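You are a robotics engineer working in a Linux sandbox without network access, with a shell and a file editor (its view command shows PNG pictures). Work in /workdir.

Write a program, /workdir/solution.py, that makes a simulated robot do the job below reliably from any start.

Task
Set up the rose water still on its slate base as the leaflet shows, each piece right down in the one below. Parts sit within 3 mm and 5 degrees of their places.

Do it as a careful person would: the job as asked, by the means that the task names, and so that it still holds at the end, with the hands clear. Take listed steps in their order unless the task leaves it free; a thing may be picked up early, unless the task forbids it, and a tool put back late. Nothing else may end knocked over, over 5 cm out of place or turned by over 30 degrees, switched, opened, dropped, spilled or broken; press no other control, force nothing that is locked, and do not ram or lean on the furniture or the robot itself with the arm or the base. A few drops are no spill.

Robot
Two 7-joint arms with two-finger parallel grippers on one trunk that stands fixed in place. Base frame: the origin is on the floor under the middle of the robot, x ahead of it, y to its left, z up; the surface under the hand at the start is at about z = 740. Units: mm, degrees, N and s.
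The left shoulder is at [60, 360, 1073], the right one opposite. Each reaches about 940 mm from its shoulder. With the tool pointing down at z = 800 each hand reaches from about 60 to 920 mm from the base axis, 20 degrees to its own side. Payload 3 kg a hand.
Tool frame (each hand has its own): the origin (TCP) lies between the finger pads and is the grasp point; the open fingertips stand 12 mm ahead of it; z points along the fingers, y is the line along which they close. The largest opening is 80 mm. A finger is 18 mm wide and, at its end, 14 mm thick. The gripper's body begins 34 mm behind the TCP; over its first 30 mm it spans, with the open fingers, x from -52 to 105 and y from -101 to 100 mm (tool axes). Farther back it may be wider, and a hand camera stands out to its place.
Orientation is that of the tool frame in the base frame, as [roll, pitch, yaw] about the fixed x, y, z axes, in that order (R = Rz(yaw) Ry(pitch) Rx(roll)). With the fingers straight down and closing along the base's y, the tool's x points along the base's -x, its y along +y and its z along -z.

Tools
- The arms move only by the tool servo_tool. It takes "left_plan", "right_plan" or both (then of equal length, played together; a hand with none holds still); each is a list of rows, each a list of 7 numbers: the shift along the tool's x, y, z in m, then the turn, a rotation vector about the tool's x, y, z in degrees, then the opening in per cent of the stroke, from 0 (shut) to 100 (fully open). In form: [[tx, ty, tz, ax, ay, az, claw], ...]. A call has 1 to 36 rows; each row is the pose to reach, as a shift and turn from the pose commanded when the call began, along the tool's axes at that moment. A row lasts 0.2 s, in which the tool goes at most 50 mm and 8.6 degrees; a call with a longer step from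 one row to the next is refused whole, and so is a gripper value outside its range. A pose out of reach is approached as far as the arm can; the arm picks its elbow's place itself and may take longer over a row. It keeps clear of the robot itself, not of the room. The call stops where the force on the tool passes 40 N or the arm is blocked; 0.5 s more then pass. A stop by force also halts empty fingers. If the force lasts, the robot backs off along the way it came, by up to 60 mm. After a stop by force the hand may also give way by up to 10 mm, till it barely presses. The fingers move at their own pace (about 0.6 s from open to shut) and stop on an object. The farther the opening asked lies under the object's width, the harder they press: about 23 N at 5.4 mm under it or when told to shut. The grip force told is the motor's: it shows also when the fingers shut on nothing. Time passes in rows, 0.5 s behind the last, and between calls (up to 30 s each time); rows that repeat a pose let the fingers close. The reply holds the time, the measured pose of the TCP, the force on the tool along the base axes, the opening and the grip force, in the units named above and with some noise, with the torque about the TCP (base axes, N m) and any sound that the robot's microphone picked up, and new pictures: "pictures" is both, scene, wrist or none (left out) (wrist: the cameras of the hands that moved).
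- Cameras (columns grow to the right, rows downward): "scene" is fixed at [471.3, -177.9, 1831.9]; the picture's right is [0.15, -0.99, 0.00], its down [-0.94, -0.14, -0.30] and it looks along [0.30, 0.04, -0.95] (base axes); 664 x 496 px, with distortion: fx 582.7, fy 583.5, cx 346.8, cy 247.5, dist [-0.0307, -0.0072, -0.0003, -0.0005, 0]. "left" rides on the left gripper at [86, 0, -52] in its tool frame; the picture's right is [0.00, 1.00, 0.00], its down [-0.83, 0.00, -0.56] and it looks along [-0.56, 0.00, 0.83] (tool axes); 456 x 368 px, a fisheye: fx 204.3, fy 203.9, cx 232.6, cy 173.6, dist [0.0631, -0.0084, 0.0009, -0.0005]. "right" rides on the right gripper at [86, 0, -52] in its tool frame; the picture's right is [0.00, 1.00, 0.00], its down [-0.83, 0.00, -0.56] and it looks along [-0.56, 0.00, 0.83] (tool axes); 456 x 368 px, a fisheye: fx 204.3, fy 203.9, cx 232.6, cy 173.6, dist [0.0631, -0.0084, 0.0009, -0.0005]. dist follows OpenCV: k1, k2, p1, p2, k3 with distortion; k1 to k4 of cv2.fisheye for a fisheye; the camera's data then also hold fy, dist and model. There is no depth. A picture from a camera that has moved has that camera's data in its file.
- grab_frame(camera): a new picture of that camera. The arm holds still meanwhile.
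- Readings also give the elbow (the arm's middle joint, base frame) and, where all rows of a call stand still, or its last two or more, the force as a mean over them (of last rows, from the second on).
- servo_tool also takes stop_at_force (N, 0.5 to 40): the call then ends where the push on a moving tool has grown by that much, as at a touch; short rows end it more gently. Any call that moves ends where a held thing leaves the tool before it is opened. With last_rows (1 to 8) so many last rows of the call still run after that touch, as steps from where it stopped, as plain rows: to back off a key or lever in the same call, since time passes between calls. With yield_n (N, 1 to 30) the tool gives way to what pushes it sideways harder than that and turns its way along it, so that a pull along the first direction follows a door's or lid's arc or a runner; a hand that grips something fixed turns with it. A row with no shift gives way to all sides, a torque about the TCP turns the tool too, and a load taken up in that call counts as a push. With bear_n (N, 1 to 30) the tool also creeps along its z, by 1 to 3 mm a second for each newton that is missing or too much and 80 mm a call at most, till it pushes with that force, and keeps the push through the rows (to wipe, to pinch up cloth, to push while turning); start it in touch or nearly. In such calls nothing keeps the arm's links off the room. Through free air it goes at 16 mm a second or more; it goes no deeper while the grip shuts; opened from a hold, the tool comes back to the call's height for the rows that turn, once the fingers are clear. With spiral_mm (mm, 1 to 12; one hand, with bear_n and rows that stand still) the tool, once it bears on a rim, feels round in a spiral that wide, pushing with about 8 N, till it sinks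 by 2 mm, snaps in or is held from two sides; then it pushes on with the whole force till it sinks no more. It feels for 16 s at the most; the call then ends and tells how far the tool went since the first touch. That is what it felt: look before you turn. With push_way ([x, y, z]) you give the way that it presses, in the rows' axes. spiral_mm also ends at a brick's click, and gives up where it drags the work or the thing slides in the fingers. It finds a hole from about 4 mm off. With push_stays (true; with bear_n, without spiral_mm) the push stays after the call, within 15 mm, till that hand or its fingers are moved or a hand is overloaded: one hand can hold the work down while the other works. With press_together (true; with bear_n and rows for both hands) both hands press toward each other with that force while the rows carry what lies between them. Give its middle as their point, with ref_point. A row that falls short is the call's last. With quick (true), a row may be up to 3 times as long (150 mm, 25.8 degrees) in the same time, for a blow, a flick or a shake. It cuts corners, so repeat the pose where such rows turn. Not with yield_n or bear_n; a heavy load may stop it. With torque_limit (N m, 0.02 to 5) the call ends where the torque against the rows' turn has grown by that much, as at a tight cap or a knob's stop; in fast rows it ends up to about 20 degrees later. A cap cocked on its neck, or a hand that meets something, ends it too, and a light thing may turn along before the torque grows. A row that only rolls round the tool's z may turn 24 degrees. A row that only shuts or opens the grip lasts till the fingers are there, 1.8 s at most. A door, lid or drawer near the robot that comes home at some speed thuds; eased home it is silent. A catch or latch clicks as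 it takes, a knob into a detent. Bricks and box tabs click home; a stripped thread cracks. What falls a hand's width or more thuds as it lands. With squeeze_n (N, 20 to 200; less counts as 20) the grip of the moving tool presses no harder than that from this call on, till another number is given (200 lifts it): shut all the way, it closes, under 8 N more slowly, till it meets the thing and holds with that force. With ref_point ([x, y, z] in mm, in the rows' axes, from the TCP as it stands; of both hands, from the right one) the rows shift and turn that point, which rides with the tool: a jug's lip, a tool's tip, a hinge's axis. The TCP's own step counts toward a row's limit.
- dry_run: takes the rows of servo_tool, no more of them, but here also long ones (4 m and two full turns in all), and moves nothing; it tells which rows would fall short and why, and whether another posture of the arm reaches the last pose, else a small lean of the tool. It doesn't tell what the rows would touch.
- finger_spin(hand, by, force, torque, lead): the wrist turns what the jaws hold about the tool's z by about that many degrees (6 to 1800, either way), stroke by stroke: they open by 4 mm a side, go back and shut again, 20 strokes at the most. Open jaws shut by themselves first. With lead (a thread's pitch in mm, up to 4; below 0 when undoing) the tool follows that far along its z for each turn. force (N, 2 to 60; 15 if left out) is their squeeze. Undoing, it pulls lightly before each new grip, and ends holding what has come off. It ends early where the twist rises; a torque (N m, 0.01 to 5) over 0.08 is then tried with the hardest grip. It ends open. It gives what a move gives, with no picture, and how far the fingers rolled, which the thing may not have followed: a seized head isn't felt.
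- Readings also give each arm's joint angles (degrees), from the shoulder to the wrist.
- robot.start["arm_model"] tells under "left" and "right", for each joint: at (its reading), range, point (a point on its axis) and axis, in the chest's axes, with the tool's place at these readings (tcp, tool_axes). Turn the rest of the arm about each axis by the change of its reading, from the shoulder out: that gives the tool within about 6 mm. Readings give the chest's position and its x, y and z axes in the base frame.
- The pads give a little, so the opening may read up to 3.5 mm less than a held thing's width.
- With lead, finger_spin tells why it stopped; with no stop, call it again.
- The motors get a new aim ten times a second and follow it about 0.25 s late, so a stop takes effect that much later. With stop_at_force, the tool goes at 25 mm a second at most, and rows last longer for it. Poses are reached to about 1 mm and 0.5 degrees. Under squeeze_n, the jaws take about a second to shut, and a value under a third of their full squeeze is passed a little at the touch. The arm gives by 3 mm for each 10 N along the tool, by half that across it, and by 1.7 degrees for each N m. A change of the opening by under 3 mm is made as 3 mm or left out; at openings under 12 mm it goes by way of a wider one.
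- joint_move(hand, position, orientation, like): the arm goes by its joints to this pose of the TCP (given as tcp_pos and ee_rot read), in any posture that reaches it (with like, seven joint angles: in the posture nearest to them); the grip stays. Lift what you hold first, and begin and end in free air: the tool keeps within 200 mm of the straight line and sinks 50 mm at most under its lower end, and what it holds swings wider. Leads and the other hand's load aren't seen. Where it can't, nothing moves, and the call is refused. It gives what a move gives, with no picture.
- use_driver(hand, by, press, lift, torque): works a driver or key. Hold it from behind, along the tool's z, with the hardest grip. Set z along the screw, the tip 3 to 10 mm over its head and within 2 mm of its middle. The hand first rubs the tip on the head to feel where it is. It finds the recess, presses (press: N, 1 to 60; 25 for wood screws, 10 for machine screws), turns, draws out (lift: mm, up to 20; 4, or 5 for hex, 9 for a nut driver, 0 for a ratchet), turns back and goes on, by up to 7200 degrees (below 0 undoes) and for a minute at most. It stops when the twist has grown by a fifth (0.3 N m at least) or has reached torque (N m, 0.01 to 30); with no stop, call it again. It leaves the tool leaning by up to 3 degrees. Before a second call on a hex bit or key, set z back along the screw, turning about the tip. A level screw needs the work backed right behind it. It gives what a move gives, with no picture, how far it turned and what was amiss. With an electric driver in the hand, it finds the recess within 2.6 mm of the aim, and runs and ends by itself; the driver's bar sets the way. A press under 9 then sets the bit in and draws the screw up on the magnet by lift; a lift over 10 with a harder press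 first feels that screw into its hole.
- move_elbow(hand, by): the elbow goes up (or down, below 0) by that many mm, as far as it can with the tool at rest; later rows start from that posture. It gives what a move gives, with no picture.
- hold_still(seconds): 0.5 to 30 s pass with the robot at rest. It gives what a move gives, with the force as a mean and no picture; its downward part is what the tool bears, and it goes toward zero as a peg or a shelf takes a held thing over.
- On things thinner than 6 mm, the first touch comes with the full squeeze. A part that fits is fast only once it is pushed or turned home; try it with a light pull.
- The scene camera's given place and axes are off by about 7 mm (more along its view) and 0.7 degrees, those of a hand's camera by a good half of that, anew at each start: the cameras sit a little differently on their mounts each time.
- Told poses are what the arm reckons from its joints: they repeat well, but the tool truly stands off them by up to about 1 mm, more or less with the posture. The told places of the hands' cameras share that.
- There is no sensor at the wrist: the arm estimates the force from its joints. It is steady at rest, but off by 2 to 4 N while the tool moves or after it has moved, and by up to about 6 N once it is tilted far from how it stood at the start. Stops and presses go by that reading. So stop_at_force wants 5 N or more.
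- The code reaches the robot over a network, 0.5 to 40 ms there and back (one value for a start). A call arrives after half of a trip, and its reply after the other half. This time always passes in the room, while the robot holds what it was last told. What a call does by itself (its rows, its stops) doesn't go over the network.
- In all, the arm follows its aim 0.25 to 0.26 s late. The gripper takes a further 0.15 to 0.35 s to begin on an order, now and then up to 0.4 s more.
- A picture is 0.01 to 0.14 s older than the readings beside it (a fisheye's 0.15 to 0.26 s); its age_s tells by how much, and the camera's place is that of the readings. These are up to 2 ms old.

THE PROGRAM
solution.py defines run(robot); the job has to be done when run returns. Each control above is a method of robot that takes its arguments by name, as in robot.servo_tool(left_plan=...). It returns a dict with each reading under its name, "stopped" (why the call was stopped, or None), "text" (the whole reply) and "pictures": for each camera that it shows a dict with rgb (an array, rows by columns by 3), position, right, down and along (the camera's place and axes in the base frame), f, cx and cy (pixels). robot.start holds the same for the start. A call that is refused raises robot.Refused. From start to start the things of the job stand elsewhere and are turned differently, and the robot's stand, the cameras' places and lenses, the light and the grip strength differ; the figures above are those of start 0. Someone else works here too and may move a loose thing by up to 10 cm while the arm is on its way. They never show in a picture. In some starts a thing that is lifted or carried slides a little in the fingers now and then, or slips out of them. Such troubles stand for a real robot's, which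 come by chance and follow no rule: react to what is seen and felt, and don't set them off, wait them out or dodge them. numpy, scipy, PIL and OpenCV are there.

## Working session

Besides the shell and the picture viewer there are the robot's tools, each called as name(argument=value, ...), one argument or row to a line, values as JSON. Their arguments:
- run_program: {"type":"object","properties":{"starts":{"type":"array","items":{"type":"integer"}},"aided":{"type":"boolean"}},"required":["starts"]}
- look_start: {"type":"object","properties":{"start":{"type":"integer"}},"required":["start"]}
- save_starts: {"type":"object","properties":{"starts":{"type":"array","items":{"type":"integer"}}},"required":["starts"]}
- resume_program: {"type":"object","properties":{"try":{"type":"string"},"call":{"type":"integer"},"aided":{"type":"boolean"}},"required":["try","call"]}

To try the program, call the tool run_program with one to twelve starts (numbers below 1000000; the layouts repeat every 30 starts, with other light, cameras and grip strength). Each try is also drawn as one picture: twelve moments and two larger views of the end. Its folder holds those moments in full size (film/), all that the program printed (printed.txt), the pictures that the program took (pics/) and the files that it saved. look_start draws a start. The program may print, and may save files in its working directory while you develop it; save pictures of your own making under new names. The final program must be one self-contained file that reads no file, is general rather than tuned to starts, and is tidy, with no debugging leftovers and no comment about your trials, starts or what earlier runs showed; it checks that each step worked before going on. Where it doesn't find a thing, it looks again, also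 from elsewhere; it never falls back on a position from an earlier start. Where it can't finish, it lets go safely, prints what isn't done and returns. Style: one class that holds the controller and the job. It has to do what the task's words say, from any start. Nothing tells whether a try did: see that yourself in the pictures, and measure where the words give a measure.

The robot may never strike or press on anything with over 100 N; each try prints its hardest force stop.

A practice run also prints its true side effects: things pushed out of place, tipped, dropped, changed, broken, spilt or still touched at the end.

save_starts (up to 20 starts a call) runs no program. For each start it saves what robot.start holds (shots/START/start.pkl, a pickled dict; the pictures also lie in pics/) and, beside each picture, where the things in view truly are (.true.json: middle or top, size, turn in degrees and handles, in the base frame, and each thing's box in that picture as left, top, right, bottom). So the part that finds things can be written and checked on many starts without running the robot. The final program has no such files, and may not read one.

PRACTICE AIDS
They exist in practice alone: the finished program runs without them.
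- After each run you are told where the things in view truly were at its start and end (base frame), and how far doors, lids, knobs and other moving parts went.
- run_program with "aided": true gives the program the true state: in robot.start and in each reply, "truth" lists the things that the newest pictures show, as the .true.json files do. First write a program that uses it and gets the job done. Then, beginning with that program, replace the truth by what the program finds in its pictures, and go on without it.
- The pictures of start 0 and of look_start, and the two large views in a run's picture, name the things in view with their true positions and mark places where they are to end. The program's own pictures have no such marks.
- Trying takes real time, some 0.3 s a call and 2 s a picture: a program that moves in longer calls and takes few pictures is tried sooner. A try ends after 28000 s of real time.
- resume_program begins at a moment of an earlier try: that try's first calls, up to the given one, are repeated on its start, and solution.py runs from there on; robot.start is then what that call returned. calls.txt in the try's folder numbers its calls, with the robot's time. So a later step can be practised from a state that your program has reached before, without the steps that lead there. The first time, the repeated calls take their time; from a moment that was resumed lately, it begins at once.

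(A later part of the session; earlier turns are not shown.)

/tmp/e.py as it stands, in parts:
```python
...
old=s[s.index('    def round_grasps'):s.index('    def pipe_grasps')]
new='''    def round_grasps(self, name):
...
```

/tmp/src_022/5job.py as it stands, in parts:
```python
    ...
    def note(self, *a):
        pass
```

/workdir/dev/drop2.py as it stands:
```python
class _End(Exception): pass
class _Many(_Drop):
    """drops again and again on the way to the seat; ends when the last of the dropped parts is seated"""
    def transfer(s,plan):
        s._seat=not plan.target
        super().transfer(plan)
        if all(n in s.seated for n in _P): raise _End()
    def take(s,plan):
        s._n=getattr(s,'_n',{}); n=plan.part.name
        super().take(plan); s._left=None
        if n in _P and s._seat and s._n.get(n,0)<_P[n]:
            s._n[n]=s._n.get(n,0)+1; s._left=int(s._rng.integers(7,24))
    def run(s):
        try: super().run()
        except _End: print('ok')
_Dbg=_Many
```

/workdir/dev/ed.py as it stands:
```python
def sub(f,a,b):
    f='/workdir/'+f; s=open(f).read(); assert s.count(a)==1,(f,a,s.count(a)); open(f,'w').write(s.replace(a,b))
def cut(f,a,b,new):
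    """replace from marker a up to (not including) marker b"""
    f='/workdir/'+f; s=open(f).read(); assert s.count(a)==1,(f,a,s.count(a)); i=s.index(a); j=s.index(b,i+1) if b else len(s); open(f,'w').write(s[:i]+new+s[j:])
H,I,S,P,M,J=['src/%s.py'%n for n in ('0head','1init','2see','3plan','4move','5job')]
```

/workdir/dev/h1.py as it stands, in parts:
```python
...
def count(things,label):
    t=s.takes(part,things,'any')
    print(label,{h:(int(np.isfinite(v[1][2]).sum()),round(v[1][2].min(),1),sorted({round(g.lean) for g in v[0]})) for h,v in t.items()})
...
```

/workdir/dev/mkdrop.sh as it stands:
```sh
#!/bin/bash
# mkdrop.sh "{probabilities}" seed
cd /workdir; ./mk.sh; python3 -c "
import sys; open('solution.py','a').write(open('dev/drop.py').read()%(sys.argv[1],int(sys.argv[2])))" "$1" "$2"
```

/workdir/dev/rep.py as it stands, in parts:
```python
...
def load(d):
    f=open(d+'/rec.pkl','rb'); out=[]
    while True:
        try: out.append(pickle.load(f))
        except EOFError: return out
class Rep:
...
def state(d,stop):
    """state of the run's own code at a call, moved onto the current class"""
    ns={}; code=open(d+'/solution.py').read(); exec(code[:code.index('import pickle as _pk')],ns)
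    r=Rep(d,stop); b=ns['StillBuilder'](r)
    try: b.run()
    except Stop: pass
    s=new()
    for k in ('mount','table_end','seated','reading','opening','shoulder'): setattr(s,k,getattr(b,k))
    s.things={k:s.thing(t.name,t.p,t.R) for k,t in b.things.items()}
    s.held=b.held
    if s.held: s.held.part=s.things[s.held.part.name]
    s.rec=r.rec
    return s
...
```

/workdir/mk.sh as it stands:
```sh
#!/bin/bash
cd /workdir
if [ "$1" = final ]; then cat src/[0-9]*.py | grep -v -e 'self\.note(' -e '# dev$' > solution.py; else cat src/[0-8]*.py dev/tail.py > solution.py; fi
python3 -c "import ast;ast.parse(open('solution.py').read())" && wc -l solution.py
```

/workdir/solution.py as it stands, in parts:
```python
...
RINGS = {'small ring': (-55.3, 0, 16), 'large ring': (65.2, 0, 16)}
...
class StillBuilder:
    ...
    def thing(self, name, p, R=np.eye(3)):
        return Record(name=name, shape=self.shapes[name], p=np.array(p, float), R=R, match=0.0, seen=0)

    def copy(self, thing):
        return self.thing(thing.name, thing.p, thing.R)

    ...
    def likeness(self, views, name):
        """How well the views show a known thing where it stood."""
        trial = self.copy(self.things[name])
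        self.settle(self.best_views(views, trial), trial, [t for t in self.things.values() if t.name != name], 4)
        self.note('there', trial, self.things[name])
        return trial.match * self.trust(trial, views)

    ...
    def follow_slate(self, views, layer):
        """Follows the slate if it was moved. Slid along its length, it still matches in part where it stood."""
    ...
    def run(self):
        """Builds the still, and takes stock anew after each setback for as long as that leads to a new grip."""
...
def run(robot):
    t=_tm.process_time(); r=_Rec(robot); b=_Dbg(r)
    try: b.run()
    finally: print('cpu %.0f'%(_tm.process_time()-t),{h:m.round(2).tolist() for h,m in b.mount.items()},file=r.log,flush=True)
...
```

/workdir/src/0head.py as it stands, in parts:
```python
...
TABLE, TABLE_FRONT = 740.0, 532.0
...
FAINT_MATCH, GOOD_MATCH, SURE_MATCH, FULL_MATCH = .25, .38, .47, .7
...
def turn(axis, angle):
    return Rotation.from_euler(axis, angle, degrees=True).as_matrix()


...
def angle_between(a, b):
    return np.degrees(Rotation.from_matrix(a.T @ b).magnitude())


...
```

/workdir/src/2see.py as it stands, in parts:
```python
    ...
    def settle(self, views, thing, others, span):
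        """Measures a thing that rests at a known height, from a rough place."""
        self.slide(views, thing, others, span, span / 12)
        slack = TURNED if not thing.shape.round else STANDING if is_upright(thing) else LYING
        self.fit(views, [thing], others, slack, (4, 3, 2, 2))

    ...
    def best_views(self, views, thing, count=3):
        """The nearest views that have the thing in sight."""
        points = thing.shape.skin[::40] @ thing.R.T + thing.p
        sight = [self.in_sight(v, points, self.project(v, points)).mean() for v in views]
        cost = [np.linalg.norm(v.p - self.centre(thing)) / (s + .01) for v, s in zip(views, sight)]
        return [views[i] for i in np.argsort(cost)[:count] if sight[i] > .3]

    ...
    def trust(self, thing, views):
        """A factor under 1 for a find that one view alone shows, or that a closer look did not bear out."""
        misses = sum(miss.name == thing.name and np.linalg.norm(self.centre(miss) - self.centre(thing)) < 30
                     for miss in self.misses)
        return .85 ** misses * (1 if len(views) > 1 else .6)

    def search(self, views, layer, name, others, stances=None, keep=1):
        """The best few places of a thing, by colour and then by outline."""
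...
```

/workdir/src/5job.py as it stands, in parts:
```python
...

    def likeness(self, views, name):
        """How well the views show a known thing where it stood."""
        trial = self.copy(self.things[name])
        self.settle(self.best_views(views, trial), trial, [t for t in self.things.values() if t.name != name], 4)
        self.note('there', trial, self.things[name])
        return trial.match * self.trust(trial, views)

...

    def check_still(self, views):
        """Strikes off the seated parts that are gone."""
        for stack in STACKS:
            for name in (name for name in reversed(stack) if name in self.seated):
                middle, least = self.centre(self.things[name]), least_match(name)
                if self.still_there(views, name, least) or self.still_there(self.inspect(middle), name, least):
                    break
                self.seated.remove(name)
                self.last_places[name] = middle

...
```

```bash
cd /workdir && grep -v -e ' there ' -e found runs/040_start2/log.txt | cut -c1-135 | grep -e plan -e petal -e '!!' -e slate; grep slate runs/040_start2/log.txt | cut -c1-100
```

```text
 49/17  859s petal  atseat d[0.0 0.6 10.1] r[-0.5 -1.3 0.0] m0.28 n743
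 79/28  904s petal  atseat d[1.8 0.3 4.4] r[-1.4 -0.6 0.0] m0.28 n1174
 88/31  923s petal  close  [864.1 150.7 770.7] m0.65 axis [13.2 -55.8 1.0]
 88/31  923s petal  fallen [864.1 150.7 770.7] m0.65 axis [13.2 -55.8 1.0]
 88/31  923s boiler plan   [770.3 102.6 793.0] left lean -0 cost 5.1 yaw -60->-60 [580.0 180.0 740.0]
103/35  969s stove  plan   [770.3 102.6 756.0] left lean -0 cost 5.0 yaw 12->12 [760.0 300.0 740.0]
117/39 1016s petal  plan   [864.1 150.7 770.7] left lean -24 cost 26.4 yaw -169->-120 [595.8 374.0 769.5]
120/40 1030s petal  hover  d[-0.2 -2.4 -0.4] r[-2.1 -0.5 1.5] m0.75 n342
123/41 1039s petal  low    d[0.3 1.4 -0.5] r[1.9 0.5 -0.4] m0.54 n306
125/42 1041s petal  grip   d[0.0 -0.1 -0.0] r[-0.0 -0.0 0.0] m0.38 n273 at[863.9 148.2 770.2] gap 56.5 80.0 F 27 0
128/43 1048s petal  load   d[-0.3 -1.0 -0.9] r[0.1 0.1 0.1] m0.47 n275
132/43 1057s petal  plan   [595.8 374.0 769.5] left lean -25 cost 14.1 yaw -30->-179 [600.0 380.0 740.0]
135/44 1065s petal  hover  d[3.6 7.9 -0.2] r[-0.6 -1.0 -2.2] m0.30 n315
135/44 1065s !! the petal column is not where it was
163/55 1115s petal  close  [605.8 394.3 769.6] m0.48 axis [49.3 -29.3 1.0]
169/58 1131s petal  close  [605.8 394.3 769.6] m0.48 axis [49.3 -29.3 1.0]
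178/61 1146s petal  close  [605.8 394.3 769.6] m0.48 axis [49.3 -29.3 1.0]
178/61 1146s petal  close  [734.1 -210.6 763.3] m0.30 axis [53.1 -12.8 17.3]
178/61 1146s petal  close  [742.7 -142.0 762.1] m0.32 axis [50.2 23.5 14.7]
178/61 1146s petal  fallen [605.8 394.3 769.6] m0.48 axis [49.3 -29.3 1.0]
178/61 1146s petal  plan   [605.8 394.3 769.6] left lean -37 cost 13.9 yaw -32->11 [660.0 440.0 740.0]
181/62 1165s petal  hover  d[1.4 -1.9 -0.5] r[0.4 0.7 0.7] m0.62 n320
183/63 1172s petal  low    d[-0.6 1.3 -0.2] r[-0.4 -0.7 0.3] m0.53 n273
185/64 1174s petal  grip   d[0.1 0.4 -0.1] r[-0.0 -0.0 -0.0] m0.38 n242 at[607.3 392.8 769.0] gap 58.4 80.0 F 27 0
188/65 1180s petal  load   d[-0.7 -0.2 -1.7] r[-0.0 0.1 -0.0] m0.66 n241
192/65 1190s stove  plan   [760.2 299.9 740.0] left lean 0 cost 0.0 yaw -60->-60 
210/72 1221s boiler plan   [580.8 181.5 740.0] left lean -0 cost 0.0 yaw -60->-60 
228/79 1250s petal  plan   [660.0 440.0 740.0] left lean -0 cost 0.0 yaw -48->-48 
230/80 1253s petal  hover  d[-9.6 -1.6 -0.0] r[-0.0 0.0 0.0] m0.48 n302
232/81 1260s petal  low    d[-3.2 1.9 0.0] r[-0.0 -0.0 0.0] m0.69 n240
234/82 1262s petal  grip   d[-2.0 2.3 -0.1] r[-0.0 0.0 -0.0] m0.62 n197 at[648.4 440.6 739.9] gap 57.3 80.0 F 27 0
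241/85 1273s petal  load   d[0.1 -0.2 -0.1] r[-0.3 -0.4 -0.0] m0.66 n198
243/85 1280s petal  press  d[0.0 -0.6 -0.2] r[-0.3 -0.3 0.0] m0.62 n197
246/86 1283s petal  placed d[0.5 -1.6 -1.0] r[-0.9 -1.0 0.0] m0.79 n273 at[772.7 103.0 874.0]
 36/14  840s slate  there  d[0.0 0.0 0.0] r[0.0 -0.0 0.1] m0.78 n456
 70/25  888s slate  there  d[-0.7 -1.1 -0.0] r[0.0 0.0 0.1] m0.87 n550
154/52 1088s slate  there  d[-0.3 -0.3 -0.0] r[-0.0 -0.0 -0.1] m0.77 n629
```

```bash
cd /workdir/dev && grep -c 'slate  there' ../runs/03[0-6]_start*/log.txt | awk -F: '$2>1' | tr '\n' ' '; cat > s1.py <<'E'
from rep import *
from multiprocessing import Pool
def one(d):
    ns={}; code=open(d+'/solution.py').read(); exec(code[:code.index('import pickle as _pk')],ns)
    C=ns['StillBuilder']; C.note=lambda *a:None; old=C.check_still; out=[]; cnt=[0]
    def hook(b,views,layer):
        cnt[0]+=1
        if cnt[0]>1 and len(out)<2:
            line='%s seated %d:'%(d[14:],len(b.seated))
            for dx,dy in ((0,0),(8,0),(18,0),(-35,0),(70,0),(0,15)):
                s=new(); s.table_end,s.seated=b.table_end,set(b.seated)
                s.things={k:s.thing(t.name,t.p,t.R) for k,t in b.things.items()}
                true=s.copy(s.things['slate'])
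                for n in ('slate',*RINGS,*s.seated): s.things[n].p=s.things[n].p+true.R@(dx,dy,0)
                m=s.likeness(views,'slate'); s.follow_slate(views,layer)
                line+=' (%d,%d) m%.2f->%.1f'%(dx,dy,m,np.linalg.norm(s.things['slate'].p-true.p))
            out.append(line)
        return old(b,views,layer)
    C.check_still=hook
    try: C(Rep(d)).run()
    except Stop: pass
    return out
ds=[d for d in sorted(glob.glob('/workdir/runs/03[0-6]_start*')) if glob.glob(d+'/log.txt') and open(d+'/log.txt').read().count('slate  there')>1 and '_Drop' not in open(d+'/solution.py').read()][:14]
with Pool(2) as p:
    for o in p.imap(one,ds):
        for l in o: print(l,flush=True)
E
echo; timeout 570 python3 s1.py 2>&1 | cut -c1-200 | tail -30
```

```text
../runs/030_start120/log.txt:2 ../runs/030_start121/log.txt:2 ../runs/030_start122/log.txt:2 ../runs/030_start123/log.txt:2 ../runs/030_start125/log.txt:2 ../runs/030_start131/log.txt:2 ../runs/031_start133/log.txt:2 ../runs/031_start134/log.txt:2 ../runs/031_start135/log.txt:2 ../runs/031_start140/log.txt:2 ../runs/036_start20/log.txt:2 
030_start121 seated 4: (0,0) m0.77->0.0 (8,0) m0.76->8.0 (18,0) m0.63->0.9 (-35,0) m0.53->0.9 (70,0) m0.49->0.9 (0,15) m0.25->0.9
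030_start122 seated 2: (0,0) m0.81->0.0 (8,0) m0.63->0.6 (18,0) m0.61->0.6 (-35,0) m0.58->0.6 (70,0) m0.58->0.6 (0,15) m0.31->0.6
030_start123 seated 1: (0,0) m0.73->0.0 (8,0) m0.56->1.9 (18,0) m0.49->1.9 (-35,0) m0.56->1.9 (70,0) m0.43->1.9 (0,15) m0.29->1.9
030_start125 seated 0: (0,0) m0.77->0.0 (8,0) m0.77->8.0 (18,0) m0.51->0.8 (-35,0) m0.57->0.8 (70,0) m0.43->0.8 (0,15) m0.34->0.8
030_start131 seated 3: (0,0) m0.70->0.0 (8,0) m0.56->1.8 (18,0) m0.51->1.8 (-35,0) m0.45->1.8 (70,0) m0.44->1.8 (0,15) m0.30->1.8
031_start133 seated 0: (0,0) m0.79->0.0 (8,0) m0.78->8.0 (18,0) m0.56->1.3 (-35,0) m0.56->1.3 (70,0) m0.50->1.3 (0,15) m0.31->1.3
031_start134 seated 1: (0,0) m0.84->0.0 (8,0) m0.84->8.0 (18,0) m0.63->0.7 (-35,0) m0.60->0.7 (70,0) m0.51->0.7 (0,15) m0.31->0.7
031_start135 seated 6: (0,0) m0.63->0.0 (8,0) m0.66->8.0 (18,0) m0.45->1.7 (-35,0) m0.42->1.7 (70,0) m0.36->1.7 (0,15) m0.41->1.7
031_start140 seated 6: (0,0) m0.76->0.0 (8,0) m0.75->8.0 (18,0) m0.59->1.1 (-35,0) m0.58->1.1 (70,0) m0.44->1.1 (0,15) m0.39->1.1
Setback: not found: coil cooler.
The still is set up.
Setback: the hand met something on its way down to the petal column.
The still is set up.
Setback: not found: coil cooler.
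The still is set up.
Setback: the coil cooler does not sit right.
The still is set up.
Setback: the onion head slipped out of the fingers.
The still is set up.
Setback: the boiler is not where it was.
The still is set up.
Setback: the hand met something on its way down to the stove sleeve.
The still is set up.
Setback: the tea light was gone when the fingers came down.
The still is set up.
Setback: the hand met something on its way down to the stove sleeve.
The still is set up.
Setback: the coil cooler slipped out of the fingers.
The still is set up.
diverged at 38 joint_move servo_tool
```

```bash
cd /workdir && cat > dev/e43.py <<'E'
from ed import *
cut(J,'    def likeness(','    def check_still(','''    def remeasured(self, views, name):
        """A known thing as the views show it about where it stood."""
        trial = self.copy(self.things[name])
        self.settle(self.best_views(views, trial), trial, [t for t in self.things.values() if t.name != name], 4)
        self.note('there', trial, self.things[name])
        trial.match *= self.trust(trial, views)
        return trial

    def still_there(self, views, name, least=SURE_MATCH):
        return name in self.things and self.remeasured(views, name).match > least

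    def follow_slate(self, views, layer):
        """Follows the slate if it was moved. Slid along its length, it still matches in part where it stood."""
        before, slate = self.things['slate'], self.remeasured(views, 'slate')
        if slate.match < FULL_MATCH:
            stances = [(TABLE, turn('z', a) @ before.R) for a in range(-80, 81, 5)]
            slate = max([slate] + self.search(views, layer, 'slate', [], stances), key=lambda t: t.match)
        if slate.match > GOOD_MATCH and np.linalg.norm(slate.p - before.p) + angle_between(slate.R, before.R) > 4:
            self.note('moved', slate, before)
            swing = slate.R @ before.R.T
            for thing in [self.things[name] for name in (*RINGS, *self.seated)]:
                thing.p, thing.R = slate.p + swing @ (thing.p - before.p), swing @ thing.R
            self.things['slate'] = slate

''')
E
cd dev && python3 e43.py && sed -i "s/m=s.likeness(views,'slate')/m=s.remeasured(views,'slate').match/" s1.py && timeout 570 python3 s1.py 2>&1 | grep seated | cut -c1-200
```

```text
030_start120 seated 0: (0,0) m0.79->0.0 (8,0) m0.78->0.1 (18,0) m0.49->0.1 (-35,0) m0.51->0.1 (70,0) m0.44->0.1 (0,15) m0.43->0.1
030_start121 seated 4: (0,0) m0.77->0.0 (8,0) m0.76->1.1 (18,0) m0.63->0.9 (-35,0) m0.53->0.9 (70,0) m0.49->0.9 (0,15) m0.25->0.9
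030_start122 seated 2: (0,0) m0.81->0.0 (8,0) m0.63->0.6 (18,0) m0.61->0.6 (-35,0) m0.58->0.6 (70,0) m0.58->0.6 (0,15) m0.31->0.6
030_start123 seated 1: (0,0) m0.73->0.0 (8,0) m0.56->1.9 (18,0) m0.49->1.9 (-35,0) m0.56->1.9 (70,0) m0.43->1.9 (0,15) m0.29->1.9
030_start125 seated 0: (0,0) m0.77->0.0 (8,0) m0.77->0.9 (18,0) m0.51->0.8 (-35,0) m0.57->0.8 (70,0) m0.43->0.8 (0,15) m0.34->0.8
030_start131 seated 3: (0,0) m0.70->0.0 (8,0) m0.56->1.8 (18,0) m0.51->1.8 (-35,0) m0.45->1.8 (70,0) m0.44->1.8 (0,15) m0.30->1.8
031_start133 seated 0: (0,0) m0.79->0.0 (8,0) m0.78->1.4 (18,0) m0.56->1.3 (-35,0) m0.56->1.3 (70,0) m0.50->1.3 (0,15) m0.31->1.3
031_start134 seated 1: (0,0) m0.84->0.0 (8,0) m0.84->0.7 (18,0) m0.63->0.7 (-35,0) m0.60->0.7 (70,0) m0.51->0.7 (0,15) m0.31->0.7
031_start135 seated 6: (0,0) m0.63->0.0 (8,0) m0.66->1.4 (18,0) m0.45->1.7 (-35,0) m0.42->1.7 (70,0) m0.36->1.7 (0,15) m0.41->1.7
031_start140 seated 6: (0,0) m0.76->0.0 (8,0) m0.75->1.1 (18,0) m0.59->1.1 (-35,0) m0.58->1.1 (70,0) m0.44->1.1 (0,15) m0.39->1.1
```

```bash
cd /workdir && bash dev/mkdrop.sh "{'tea light':3,'stove sleeve':2}" 5; cat dev/drop2.py >> solution.py
```

```text
2057 solution.py
```

run_program(
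  starts=[2,9,15,21,7,18],
  aided=true,
)

```text
start 2: the program ran to its end; ended at 493 s after 293 calls; force stops 0; side effects: none; picture: runs/041_start2/film.png
truly, at the start (base frame, mm): slate base middle [780.0, 50.0, 754.0], turned -80.0 degrees; tea light middle [611.0, 99.0, 748.0], turned 102.0 degrees; stove sleeve middle [632.0, 180.0, 762.0], turned 136.0 degrees; copper boiler middle [661.0, 370.0, 786.0], turned 132.0 degrees; petal column middle [802.0, 274.0, 768.0], turned 165.0 degrees; onion head middle [907.0, 307.0, 770.0], turned 162.0 degrees; rose water bottle middle [640.0, 15.0, 782.0], turned -112.0 degrees; coil cooler middle [653.0, -163.0, 802.0], turned -129.0 degrees; swan neck pipe middle [768.0, -192.0, 802.0], turned -96.0 degrees; cooler block middle [653.0, -163.0, 753.0], turned -129.0 degrees; pipe rest middle [768.0, -192.0, 777.0], turned -96.0 degrees; name plate middle [660.0, 550.0, 765.0], turned -90.0 degrees; plate block middle [660.0, 550.0, 750.0], turned -90.0 degrees; glass dome middle [800.0, 605.0, 822.0], turned -90.0 degrees; rose head middle [651.0, 656.0, 788.0], turned -50.0 degrees
truly, at the end (base frame, mm): slate base middle [780.0, 50.0, 754.0], turned -80.0 degrees; tea light middle [770.0, 104.0, 764.0], turned 152.0 degrees; stove sleeve middle [771.0, 104.0, 778.0], turned 142.0 degrees; copper boiler middle [661.0, 370.0, 786.0], turned 132.0 degrees; petal column middle [802.0, 274.0, 768.0], turned 165.0 degrees; onion head middle [907.0, 307.0, 770.0], turned 162.0 degrees; rose water bottle middle [640.0, 15.0, 782.0], turned -112.0 degrees; coil cooler middle [653.0, -163.0, 802.0], turned -129.0 degrees; swan neck pipe middle [768.0, -192.0, 802.0], turned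 -96.0 degrees; pipe rest middle [768.0, -192.0, 777.0], turned -96.0 degrees; cooler block middle [653.0, -163.0, 753.0], turned -129.0 degrees; leaflet middle [1044.0, -111.0, 873.0], turned -99.0 degrees; ribbon reel middle [1140.0, 265.0, 754.0], turned -50.0 degrees
Setback: test drop of the tea light at [712. 124. 792.].
Setback: test drop of the tea light at [724. 146. 790.].
Setback: test drop of the tea light at [771.  96. 792.].
Setback: test drop of the stove sleeve at [645. 165. 777.].
Setback: test drop of the stove sleeve at [685. 113. 789.].
Setback: the stove sleeve slipped out of the fingers.
ok

start 9: the program ran to its end; ended at 272 s after 166 calls; force stops 0; side effects: none; picture: runs/041_start9/film.png
truly, at the start (base frame, mm): slate base middle [776.0, 10.0, 754.0], turned -90.0 degrees; tea light middle [667.0, 21.0, 748.0], turned -79.0 degrees; stove sleeve middle [622.0, 133.0, 762.0], turned -92.0 degrees; copper boiler middle [641.0, 381.0, 786.0], turned 104.0 degrees; petal column middle [630.0, 209.0, 768.0], turned -90.0 degrees; onion head middle [732.0, 247.0, 770.0], turned -105.0 degrees; rose water bottle middle [575.0, -36.0, 782.0], turned -149.0 degrees; coil cooler middle [833.0, -180.0, 792.0], turned -99.0 degrees; swan neck pipe middle [750.0, -218.0, 802.0], turned -98.0 degrees; cooler block middle [630.0, -185.0, 753.0], turned -90.0 degrees; name plate middle [660.0, 500.0, 765.0], turned -90.0 degrees; plate block middle [660.0, 500.0, 750.0], turned -90.0 degrees; rose head middle [651.0, 606.0, 788.0], turned -50.0 degrees; glass dome middle [800.0, 555.0, 822.0], turned -90.0 degrees; pipe rest middle [750.0, -218.0, 777.0], turned -98.0 degrees; rose block middle [650.0, 605.0, 755.0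], turned -90.0 degrees
truly, at the end (base frame, mm): slate base middle [776.0, 10.0, 754.0], turned -90.0 degrees; tea light middle [776.0, 65.0, 764.0], turned -82.0 degrees; stove sleeve middle [776.0, 65.0, 778.0], turned -92.0 degrees; copper boiler middle [641.0, 381.0, 786.0], turned 104.0 degrees; petal column middle [630.0, 209.0, 768.0], turned -90.0 degrees; onion head middle [732.0, 247.0, 770.0], turned -105.0 degrees; rose water bottle middle [575.0, -36.0, 782.0], turned -149.0 degrees; coil cooler middle [833.0, -180.0, 792.0], turned -99.0 degrees; swan neck pipe middle [750.0, -218.0, 802.0], turned -98.0 degrees; pipe rest middle [750.0, -218.0, 777.0], turned -98.0 degrees; cooler block middle [630.0, -185.0, 753.0], turned -90.0 degrees; leaflet middle [1068.0, -207.0, 873.0], turned -99.0 degrees; ribbon reel middle [1140.0, 215.0, 754.0], turned -50.0 degrees
Setback: test drop of the tea light at [729.  11. 788.].
Setback: test drop of the stove sleeve at [659. 108. 782.].
ok

start 15: the program ran to its end; ended at 494 s after 309 calls; force stops 0; side effects: none; picture: runs/041_start15/film.png
truly, at the start (base frame, mm): slate base middle [780.0, 2.0, 754.0], turned 89.0 degrees; tea light middle [668.0, 46.0, 748.0], turned 163.0 degrees; stove sleeve middle [606.0, 127.0, 762.0], turned -76.0 degrees; copper boiler middle [709.0, 317.0, 786.0], turned -15.0 degrees; petal column middle [709.0, 194.0, 768.0], turned 59.0 degrees; onion head middle [912.0, 174.0, 770.0], turned 164.0 degrees; rose water bottle middle [654.0, -80.0, 782.0], turned 39.0 degrees; coil cooler middle [649.0, -284.0, 792.0], turned 172.0 degrees; swan neck pipe middle [755.0, -283.0, 802.0], turned -100.0 degrees; cooler block middle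 [630.0, -185.0, 753.0], turned -90.0 degrees; pipe rest middle [755.0, -283.0, 777.0], turned -100.0 degrees; name plate middle [660.0, 500.0, 765.0], turned -90.0 degrees; plate block middle [660.0, 500.0, 750.0], turned -90.0 degrees
truly, at the end (base frame, mm): slate base middle [780.0, 2.0, 754.0], turned 89.0 degrees; tea light middle [779.0, -53.0, 764.0], turned 36.0 degrees; stove sleeve middle [779.0, -54.0, 778.0], turned -59.0 degrees; copper boiler middle [709.0, 317.0, 786.0], turned -15.0 degrees; petal column middle [709.0, 194.0, 768.0], turned 59.0 degrees; onion head middle [912.0, 174.0, 770.0], turned 164.0 degrees; rose water bottle middle [654.0, -80.0, 782.0], turned 39.0 degrees; coil cooler middle [649.0, -284.0, 792.0], turned 172.0 degrees; swan neck pipe middle [755.0, -283.0, 802.0], turned -100.0 degrees; cooler block middle [630.0, -185.0, 753.0], turned -90.0 degrees; pipe rest middle [755.0, -283.0, 777.0], turned -100.0 degrees; leaflet middle [945.0, -371.0, 873.0], turned -84.0 degrees; rose head middle [651.0, 606.0, 788.0], turned -50.0 degrees; name plate middle [660.0, 500.0, 765.0], turned -90.0 degrees; plate block middle [660.0, 500.0, 750.0], turned -90.0 degrees; rose block middle [650.0, 605.0, 755.0], turned -90.0 degrees
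Setback: test drop of the tea light at [ 743. -103.  792.].
Setback: test drop of the tea light at [738. -90. 796.].
Setback: test drop of the tea light at [731. -46. 797.].
Setback: not found: tea light.
Setback: test drop of the stove sleeve at [618. 113. 762.].
Setback: test drop of the stove sleeve at [659.  61. 780.].
ok

start 21: the program ran to its end; ended at 456 s after 278 calls; force stops 0; side effects: none; picture: runs/041_start21/film.png
truly, at the start (base frame, mm): slate base middle [788.0, 64.0, 754.0], turned -89.0 degrees; tea light middle [623.0, 177.0, 748.0], turned 63.0 degrees; stove sleeve middle [719.0, 437.0, 762.0], turned -154.0 degrees; copper boiler middle [684.0, 305.0, 786.0], turned -109.0 degrees; petal column middle [876.0, 258.0, 768.0], turned 126.0 degrees; onion head middle [877.0, 415.0, 770.0], turned -131.0 degrees; rose water bottle middle [670.0, 30.0, 782.0], turned -90.0 degrees; coil cooler middle [613.0, -268.0, 792.0], turned 103.0 degrees; swan neck pipe middle [803.0, -220.0, 802.0], turned -126.0 degrees; cooler block middle [630.0, -135.0, 753.0], turned -90.0 degrees; pipe rest middle [803.0, -220.0, 777.0], turned -126.0 degrees; leaflet middle [1015.0, -174.0, 873.0], turned -99.0 degrees; name plate middle [660.0, 550.0, 765.0], turned -90.0 degrees
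truly, at the end (base frame, mm): slate base middle [788.0, 64.0, 754.0], turned -89.0 degrees; tea light middle [787.0, 118.0, 764.0], turned 58.0 degrees; stove sleeve middle [787.0, 118.0, 778.0], turned -142.0 degrees; copper boiler middle [684.0, 305.0, 786.0], turned -109.0 degrees; petal column middle [876.0, 258.0, 768.0], turned 126.0 degrees; onion head middle [877.0, 415.0, 770.0], turned -131.0 degrees; rose water bottle middle [670.0, 30.0, 782.0], turned -90.0 degrees; coil cooler middle [613.0, -268.0, 792.0], turned 103.0 degrees; swan neck pipe middle [803.0, -220.0, 802.0], turned -126.0 degrees; cooler block middle [630.0, -135.0, 753.0], turned -90.0 degrees; pipe rest middle [803.0, -220.0, 777.0], turned -126.0 degrees; leaflet middle [1015.0, -174.0, 873.0], turned -99.0 degrees; ribbon reel middle [1140.0, 265.0, 754.0], turned -50.0 degrees
Setback: test drop of the tea light at [786. 121. 784.].
Setback: test drop of the tea light at [752. 136. 784.].
Setback: test drop of the tea light at [800.  59. 791.].
Setback: test drop of the stove sleeve at [722. 423. 779.].
Setback: test drop of the stove sleeve at [765. 240. 844.].
ok

start 7: the program ran to its end; ended at 772 s after 427 calls; force stops 0; side effects: none; picture: runs/041_start7/film.png
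truly, at the start (base frame, mm): slate base middle [764.0, 93.0, 754.0], turned -87.0 degrees; tea light middle [599.0, 122.0, 748.0], turned 83.0 degrees; stove sleeve middle [609.0, 214.0, 762.0], turned -29.0 degrees; copper boiler middle [677.0, 348.0, 786.0], turned -138.0 degrees; petal column middle [914.0, 206.0, 768.0], turned 118.0 degrees; onion head middle [834.0, 339.0, 770.0], turned -81.0 degrees; rose water bottle middle [648.0, -158.0, 782.0], turned -24.0 degrees; coil cooler middle [619.0, 1.0, 802.0], turned -99.0 degrees; swan neck pipe middle [791.0, -180.0, 802.0], turned -83.0 degrees; pipe rest middle [791.0, -179.0, 777.0], turned -83.0 degrees; cooler block middle [619.0, 1.0, 753.0], turned -99.0 degrees; name plate middle [660.0, 600.0, 765.0], turned -90.0 degrees; plate block middle [660.0, 600.0, 750.0], turned -90.0 degrees; leaflet middle [1048.0, -114.0, 873.0], turned -77.0 degrees
truly, at the end (base frame, mm): slate base middle [764.0, 93.0, 754.0], turned -87.0 degrees; tea light middle [762.0, 148.0, 764.0], turned 111.0 degrees; stove sleeve middle [761.0, 147.0, 778.0], turned -57.0 degrees; copper boiler middle [601.0, 398.0, 786.0], turned -139.0 degrees; petal column middle [914.0, 206.0, 768.0], turned 118.0 degrees; onion head middle [834.0, 339.0, 770.0], turned -81.0 degrees; rose water bottle middle [648.0, -158.0, 782.0], turned -24.0 degrees; coil cooler middle [619.0, 1.0, 802.0], turned -99.0 degrees; swan neck pipe middle [791.0, -180.0, 802.0], turned -83.0 degrees; cooler block middle [619.0, 1.0, 753.0], turned -99.0 degrees; pipe rest middle [791.0, -179.0, 777.0], turned -83.0 degrees; leaflet middle [1048.0, -114.0, 873.0], turned -77.0 degrees; ribbon reel middle [1140.0, 315.0, 754.0], turned -50.0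 degrees
Setback: test drop of the tea light at [708. 117. 812.].
Setback: the tea light lies upside down.
Setback: the tea light was gone when the fingers came down.
Setback: test drop of the tea light at [695. 231. 802.].
Setback: the tea light lies upside down.
Setback: test drop of the tea light at [731. 507. 779.].
Setback: test drop of the stove sleeve at [709. 117. 795.].
Setback: test drop of the stove sleeve at [692. 126. 795.].
ok

start 18: the program ran to its end; ended at 417 s after 256 calls; force stops 0; side effects: none; picture: runs/041_start18/film.png
truly, at the start (base frame, mm): slate base middle [767.0, -76.0, 754.0], turned -89.0 degrees; tea light middle [576.0, 85.0, 748.0], turned 112.0 degrees; stove sleeve middle [606.0, 292.0, 762.0], turned -154.0 degrees; copper boiler middle [693.0, 136.0, 786.0], turned 154.0 degrees; petal column middle [891.0, 132.0, 768.0], turned 103.0 degrees; onion head middle [695.0, 259.0, 770.0], turned -176.0 degrees; rose water bottle middle [643.0, -76.0, 782.0], turned -95.0 degrees; coil cooler middle [633.0, -388.0, 792.0], turned 64.0 degrees; swan neck pipe middle [750.0, -339.0, 802.0], turned -90.0 degrees; cooler block middle [630.0, -285.0, 753.0], turned -90.0 degrees; name plate middle [660.0, 400.0, 765.0], turned -90.0 degrees; plate block middle [660.0, 400.0, 750.0], turned -90.0 degrees; pipe rest middle [750.0, -339.0, 777.0], turned -90.0 degrees; rose head middle [651.0, 506.0, 788.0], turned -50.0 degrees; glass dome middle [800.0, 455.0, 822.0], turned -90.0 degrees; rose block middle [650.0, 505.0, 755.0], turned -90.0 degrees
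truly, at the end (base frame, mm): slate base middle [767.0, -76.0, 754.0], turned -89.0 degrees; tea light middle [767.0, -22.0, 764.0], turned 15.0 degrees; stove sleeve middle [767.0, -22.0, 778.0], turned -154.0 degrees; copper boiler middle [693.0, 136.0, 786.0], turned 154.0 degrees; petal column middle [891.0, 132.0, 768.0], turned 103.0 degrees; onion head middle [695.0, 259.0, 770.0], turned -176.0 degrees; rose water bottle middle [643.0, -76.0, 782.0], turned -95.0 degrees; coil cooler middle [633.0, -388.0, 792.0], turned 64.0 degrees; swan neck pipe middle [750.0, -339.0, 802.0], turned -90.0 degrees; pipe rest middle [750.0, -339.0, 777.0], turned -90.0 degrees; cooler block middle [630.0, -285.0, 753.0], turned -90.0 degrees; ribbon reel middle [1140.0, 115.0, 754.0], turned -50.0 degrees; name plate middle [660.0, 400.0, 765.0], turned -90.0 degrees; plate block middle [660.0, 400.0, 750.0], turned -90.0 degrees
Setback: test drop of the tea light at [645.  27. 799.].
Setback: test drop of the tea light at [613.  35. 777.].
Setback: test drop of the tea light at [753. -16. 785.].
Setback: test drop of the stove sleeve at [610. 131. 824.].
Setback: test drop of the stove sleeve at [609. 169. 826.].
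ok
```

```bash
cd /workdir && grep -v -e ' there ' -e ' found ' runs/041_start7/log.txt | grep -e 'tea' -e 'call' | grep -v -e ' low ' -e ' press ' | cut -c1-128 | head -64
```

```text
 36/14   52s tea li plan   [598.0 121.4 740.0] left lean -6 cost 1.0 yaw -60->-60 
 41/15   66s tea li hover  d[0.8 -0.0 -0.0] r[-0.0 -0.0 0.0] m0.78 n82
 45/17   75s tea li grip   d[0.3 0.6 0.0] r[-0.0 0.0 0.0] m0.84 n48 at[599.1 121.9 740.0] gap 36.7 80.0 F 18 0
 47/17   80s !! test drop of the tea light at [708. 117. 812.]
 51/18   88s !! truth tea light [678.0, 135.0, 759.0] tilt 90
 77/28  123s tea li close  [669.5 138.5 758.2] m0.77 axis [55.4 -14.8 0.4]
 77/28  123s tea li fallen [669.5 138.5 758.2] m0.77 axis [55.4 -14.8 0.4]
 77/28  123s tea li plan   [669.5 138.5 758.2] left lean 6 cost 45.7 yaw -15->-30 [573.1 484.0 759.0]
 79/29  135s tea li hover  d[0.4 0.0 -0.4] r[0.1 0.2 -0.5] m0.78 n83
 83/31  144s tea li grip   d[0.1 0.2 0.0] r[-0.0 -0.0 -0.0] m0.28 n45 at[669.9 138.7 757.8] gap 36.7 80.0 F 18 0
 86/32  151s tea li load   d[0.5 -0.4 0.9] r[-0.2 -0.3 -0.0] m0.81 n46
 90/32  161s tea li plan   [573.1 484.0 759.0] left lean -31 cost 12.0 yaw -28->12 [580.0 480.0 740.0]
 92/33  166s tea li hover  d[-1.0 -1.8 -0.1] r[-0.0 -0.0 -0.1] m0.63 n85
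 96/35  175s tea li grip   d[0.3 0.6 -0.1] r[-0.0 -0.0 0.0] m0.72 n46 at[572.3 482.8 758.8] gap 37.1 80.0 F 18 0
 99/36  180s tea li load   d[0.6 0.2 0.6] r[0.0 -0.2 0.0] m0.79 n46
103/36  189s tea li plan   [580.0 480.0 740.0] left lean -0 cost 0.0 yaw -48->-48 
107/37  195s tea li hover  d[2.4 -1.4 -0.0] r[-0.0 0.0 0.0] m0.70 n83
111/39  205s tea li grip   d[-0.2 -0.2 0.0] r[-0.0 -0.0 0.0] m0.68 n47 at[582.1 478.4 740.0] gap 36.3 80.0 F 18 0
113/39  208s !! the tea light lies upside down
133/47  232s tea li plan   [582.1 478.4 756.0] left lean -42 cost 24.1 yaw 41->31 [633.1 516.0 759.0]
136/48  246s tea li hover  d[0.2 -0.3 0.3] r[-0.0 -0.2 0.0] m0.86 n75
139/49  256s !! the tea light was gone when the fingers came down
160/57  280s tea li plan   [569.4 384.7 740.0] left lean 0 cost 0.7 yaw 12->12 
165/58  291s tea li hover  d[-1.2 0.2 -0.0] r[-0.0 -0.0 -0.0] m0.75 n82
169/60  300s tea li grip   d[0.0 0.5 0.0] r[-0.0 -0.0 0.0] m0.66 n48 at[568.3 385.5 740.0] gap 36.7 80.0 F 18 0
171/60  305s !! test drop of the tea light at [695. 231. 802.]
177/61  314s !! truth tea light [670.0, 241.0, 748.0] tilt 180
208/72  375s tea li plan   [669.9 241.5 740.0] left lean -12 cost 1.5 yaw -0->-0 
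210/73  378s tea li hover  d[-0.1 -0.1 -0.0] r[0.0 0.0 -0.0] m0.79 n81
214/75  388s tea li grip   d[0.5 0.5 0.0] r[-0.0 -0.0 0.0] m0.82 n42 at[670.3 241.9 740.0] gap 36.3 80.0 F 17 0
216/75  391s !! the tea light lies upside down
238/83  418s tea li plan   [670.3 241.9 756.0] left lean -42 cost 38.0 yaw -2->-22 [753.1 464.0 759.0]
241/84  433s tea li hover  d[0.3 0.3 -0.2] r[0.1 -0.3 0.0] m0.82 n75
245/86  442s tea li grip   d[0.0 0.2 0.0] r[0.0 -0.0 0.0] m0.86 n56 at[670.6 242.4 755.8] gap 36.3 80.0 F 18 0
248/87  449s tea li load   d[0.3 -0.4 0.4] r[-0.1 -0.2 -0.0] m0.85 n57
252/87  458s tea li plan   [753.1 464.0 759.0] left lean -31 cost 13.9 yaw -23->12 [720.0 520.0 740.0]
254/88  463s tea li hover  d[0.8 3.7 -0.1] r[0.1 0.3 2.0] m0.64 n84
258/90  472s tea li grip   d[0.0 0.0 0.0] r[0.0 0.0 -0.0] m0.39 n43 at[753.9 467.7 758.9] gap 36.7 80.0 F 18 0
261/91  478s tea li load   d[-1.6 -0.3 1.5] r[-1.4 6.6 -0.0] m0.59 n44
265/91  488s tea li plan   [720.0 520.0 740.0] left lean -0 cost 0.0 yaw -72->-72 
269/92  495s tea li hover  d[11.2 1.7 -0.0] r[-0.0 0.0 0.0] m0.79 n82
273/94  504s tea li grip   d[-0.1 0.5 0.0] r[-0.0 -0.0 0.0] m0.60 n48 at[731.0 522.2 740.0] gap 36.7 80.0 F 18 0
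275/94  508s !! test drop of the tea light at [731. 507. 779.]
282/95  520s !! truth tea light [731.0, 521.0, 748.0] tilt 0
297/102  536s tea li plan   [731.1 522.7 740.0] left lean 0 cost 0.0 yaw -72->-72 
302/103  547s tea li hover  d[-0.6 0.1 -0.0] r[0.0 0.0 -0.0] m0.76 n82
306/105  556s tea li grip   d[1.2 0.4 -0.0] r[-0.0 0.0 0.0] m0.55 n47 at[731.8 523.2 740.0] gap 36.7 80.0 F 18 0
313/108  567s tea li load   d[0.3 -0.6 -0.2] r[-0.1 -0.0 -0.0] m0.80 n47
318/109  576s tea li placed d[0.0 -0.3 -0.6] r[-0.4 -0.3 0.0] m0.92 n59 at[762.2 148.7 755.4]
```

```bash
cd /workdir && for k in 2 9 15 21 18; do echo "== $k"; grep -e 'truth' -e 'not found' -e 'moved' runs/041_start$k/log.txt | cut -c14-90; done; ./mk.sh final; awk 'length>120' solution.py | wc -l; python3 -m pyflakes solution.py 2>/dev/null | head
```

```text
== 2
!! truth tea light [681.0, 121.0, 748.0] tilt 0
!! truth tea light [707.0, 140.0, 764.0] tilt 0
!! truth tea light [770.0, 142.0, 767.0] tilt 12
!! truth stove sleeve [633.0, 180.0, 762.0] tilt 0
!! truth stove sleeve [658.0, 140.0, 762.0] tilt 0
== 9
!! truth tea light [694.0, 20.0, 756.0] tilt 29
!! truth stove sleeve [643.0, 118.0, 762.0] tilt 0
== 15
!! truth tea light [732.0, -79.0, 764.0] tilt 0
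!! truth tea light [737.0, -87.0, 764.0] tilt 0
!! truth tea light [733.0, -56.0, 764.0] tilt 0
!! not found: tea light
!! truth stove sleeve [618.0, 114.0, 762.0] tilt 0
!! truth stove sleeve [655.0, 72.0, 762.0] tilt 0
== 21
!! truth tea light [747.0, 120.0, 767.0] tilt 11
!! truth tea light [745.0, 120.0, 767.0] tilt 10
!! truth tea light [790.0, 75.0, 767.0] tilt 10
!! truth stove sleeve [720.0, 437.0, 762.0] tilt 0
!! truth stove sleeve [759.0, 260.0, 762.0] tilt 0
== 18
!! truth tea light [613.0, 41.0, 748.0] tilt 0
!! truth tea light [613.0, 40.0, 748.0] tilt 0
!! truth tea light [719.0, -7.0, 764.0] tilt 0
!! truth stove sleeve [608.0, 169.0, 762.0] tilt 0
!! truth stove sleeve [607.0, 169.0, 762.0] tilt 0
2010 solution.py
0
```

```bash
cd /workdir/dev && python3 - <<'E'
from rep import *
R=load('/workdir/runs/041_start7'); last=None
for n in range(100,180):
    nm,kw,r=R[n]
    for t in r.get('truth') or []:
        if t['name']=='tea light' and (t['centre'],t['tilt'])!=last: last=(t['centre'],t['tilt']); print(n,nm,last)
    if r.get('stopped'): print(n,'stop',str(r['stopped'])[:80])
E
grep -e '^13[0-9]/' ../runs/041_start7/log.txt | grep -v there | cut -c1-110; grep -n 'last_places' ../src/*.py | cut -c1-150
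```

```text
100 servo_tool ([587.0, 481.0, 772.0], 146)
101 servo_tool ([588.0, 481.0, 757.0], 146)
101 stop stopped in row 20 (left hand): the force on the tool changed by as much as was a
102 servo_tool ([583.0, 477.0, 748.0], 180)
137 servo_tool ([570.0, 384.0, 748.0], 180)
168 servo_tool ([570.0, 385.0, 748.0], 180)
170 servo_tool ([570.0, 385.0, 764.0], 180)
171 servo_tool ([670.0, 241.0, 748.0], 180)
133/47  232s tea li plan   [582.1 478.4 756.0] left lean -42 cost 24.1 yaw 41->31 [633.1 516.0 759.0]
136/48  246s tea li hover  d[0.2 -0.3 0.3] r[-0.0 -0.2 0.0] m0.86 n75
138/49  254s tea li low    d[-2.4 1.8 -0.0] r[0.0 -0.1 0.0] m0.12 n71
139/49  256s !! the tea light was gone when the fingers came down
../src/1init.py:27:        self.last_places, self.failed_holds = {}, {hand: [] for hand in HANDS}
../src/4move.py:14:        places = {name: self.seat_pose(name, self.built_up_to(name, self.things)) for name in self.last_places}
../src/4move.py:16:                if np.linalg.norm((place.p - self.last_places[name])[:2]) < 60}
../src/4move.py:37:                    self.held, self.last_places[held.part.name] = None, self.centre(held.part)
../src/5job.py:93:                self.last_places[name] = middle
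../src/5job.py:129:                if name not in settled and (name in self.last_places or not self.still_there(views, name))}
../src/5job.py:134:            elif self.find_at_seat(views, name) or name == 'pipe' and name in self.last_places:
../src/5job.py:154:        places.insert(1, self.last_places.get(name))
../src/5job.py:249:        strayed = self.last_places.pop(part.name, None) is not None
../src/5job.py:464:            self.last_places[part.name] = self.centre(part)
../src/5job.py:478:        self.last_places[part.name] = self.centre(part)
```

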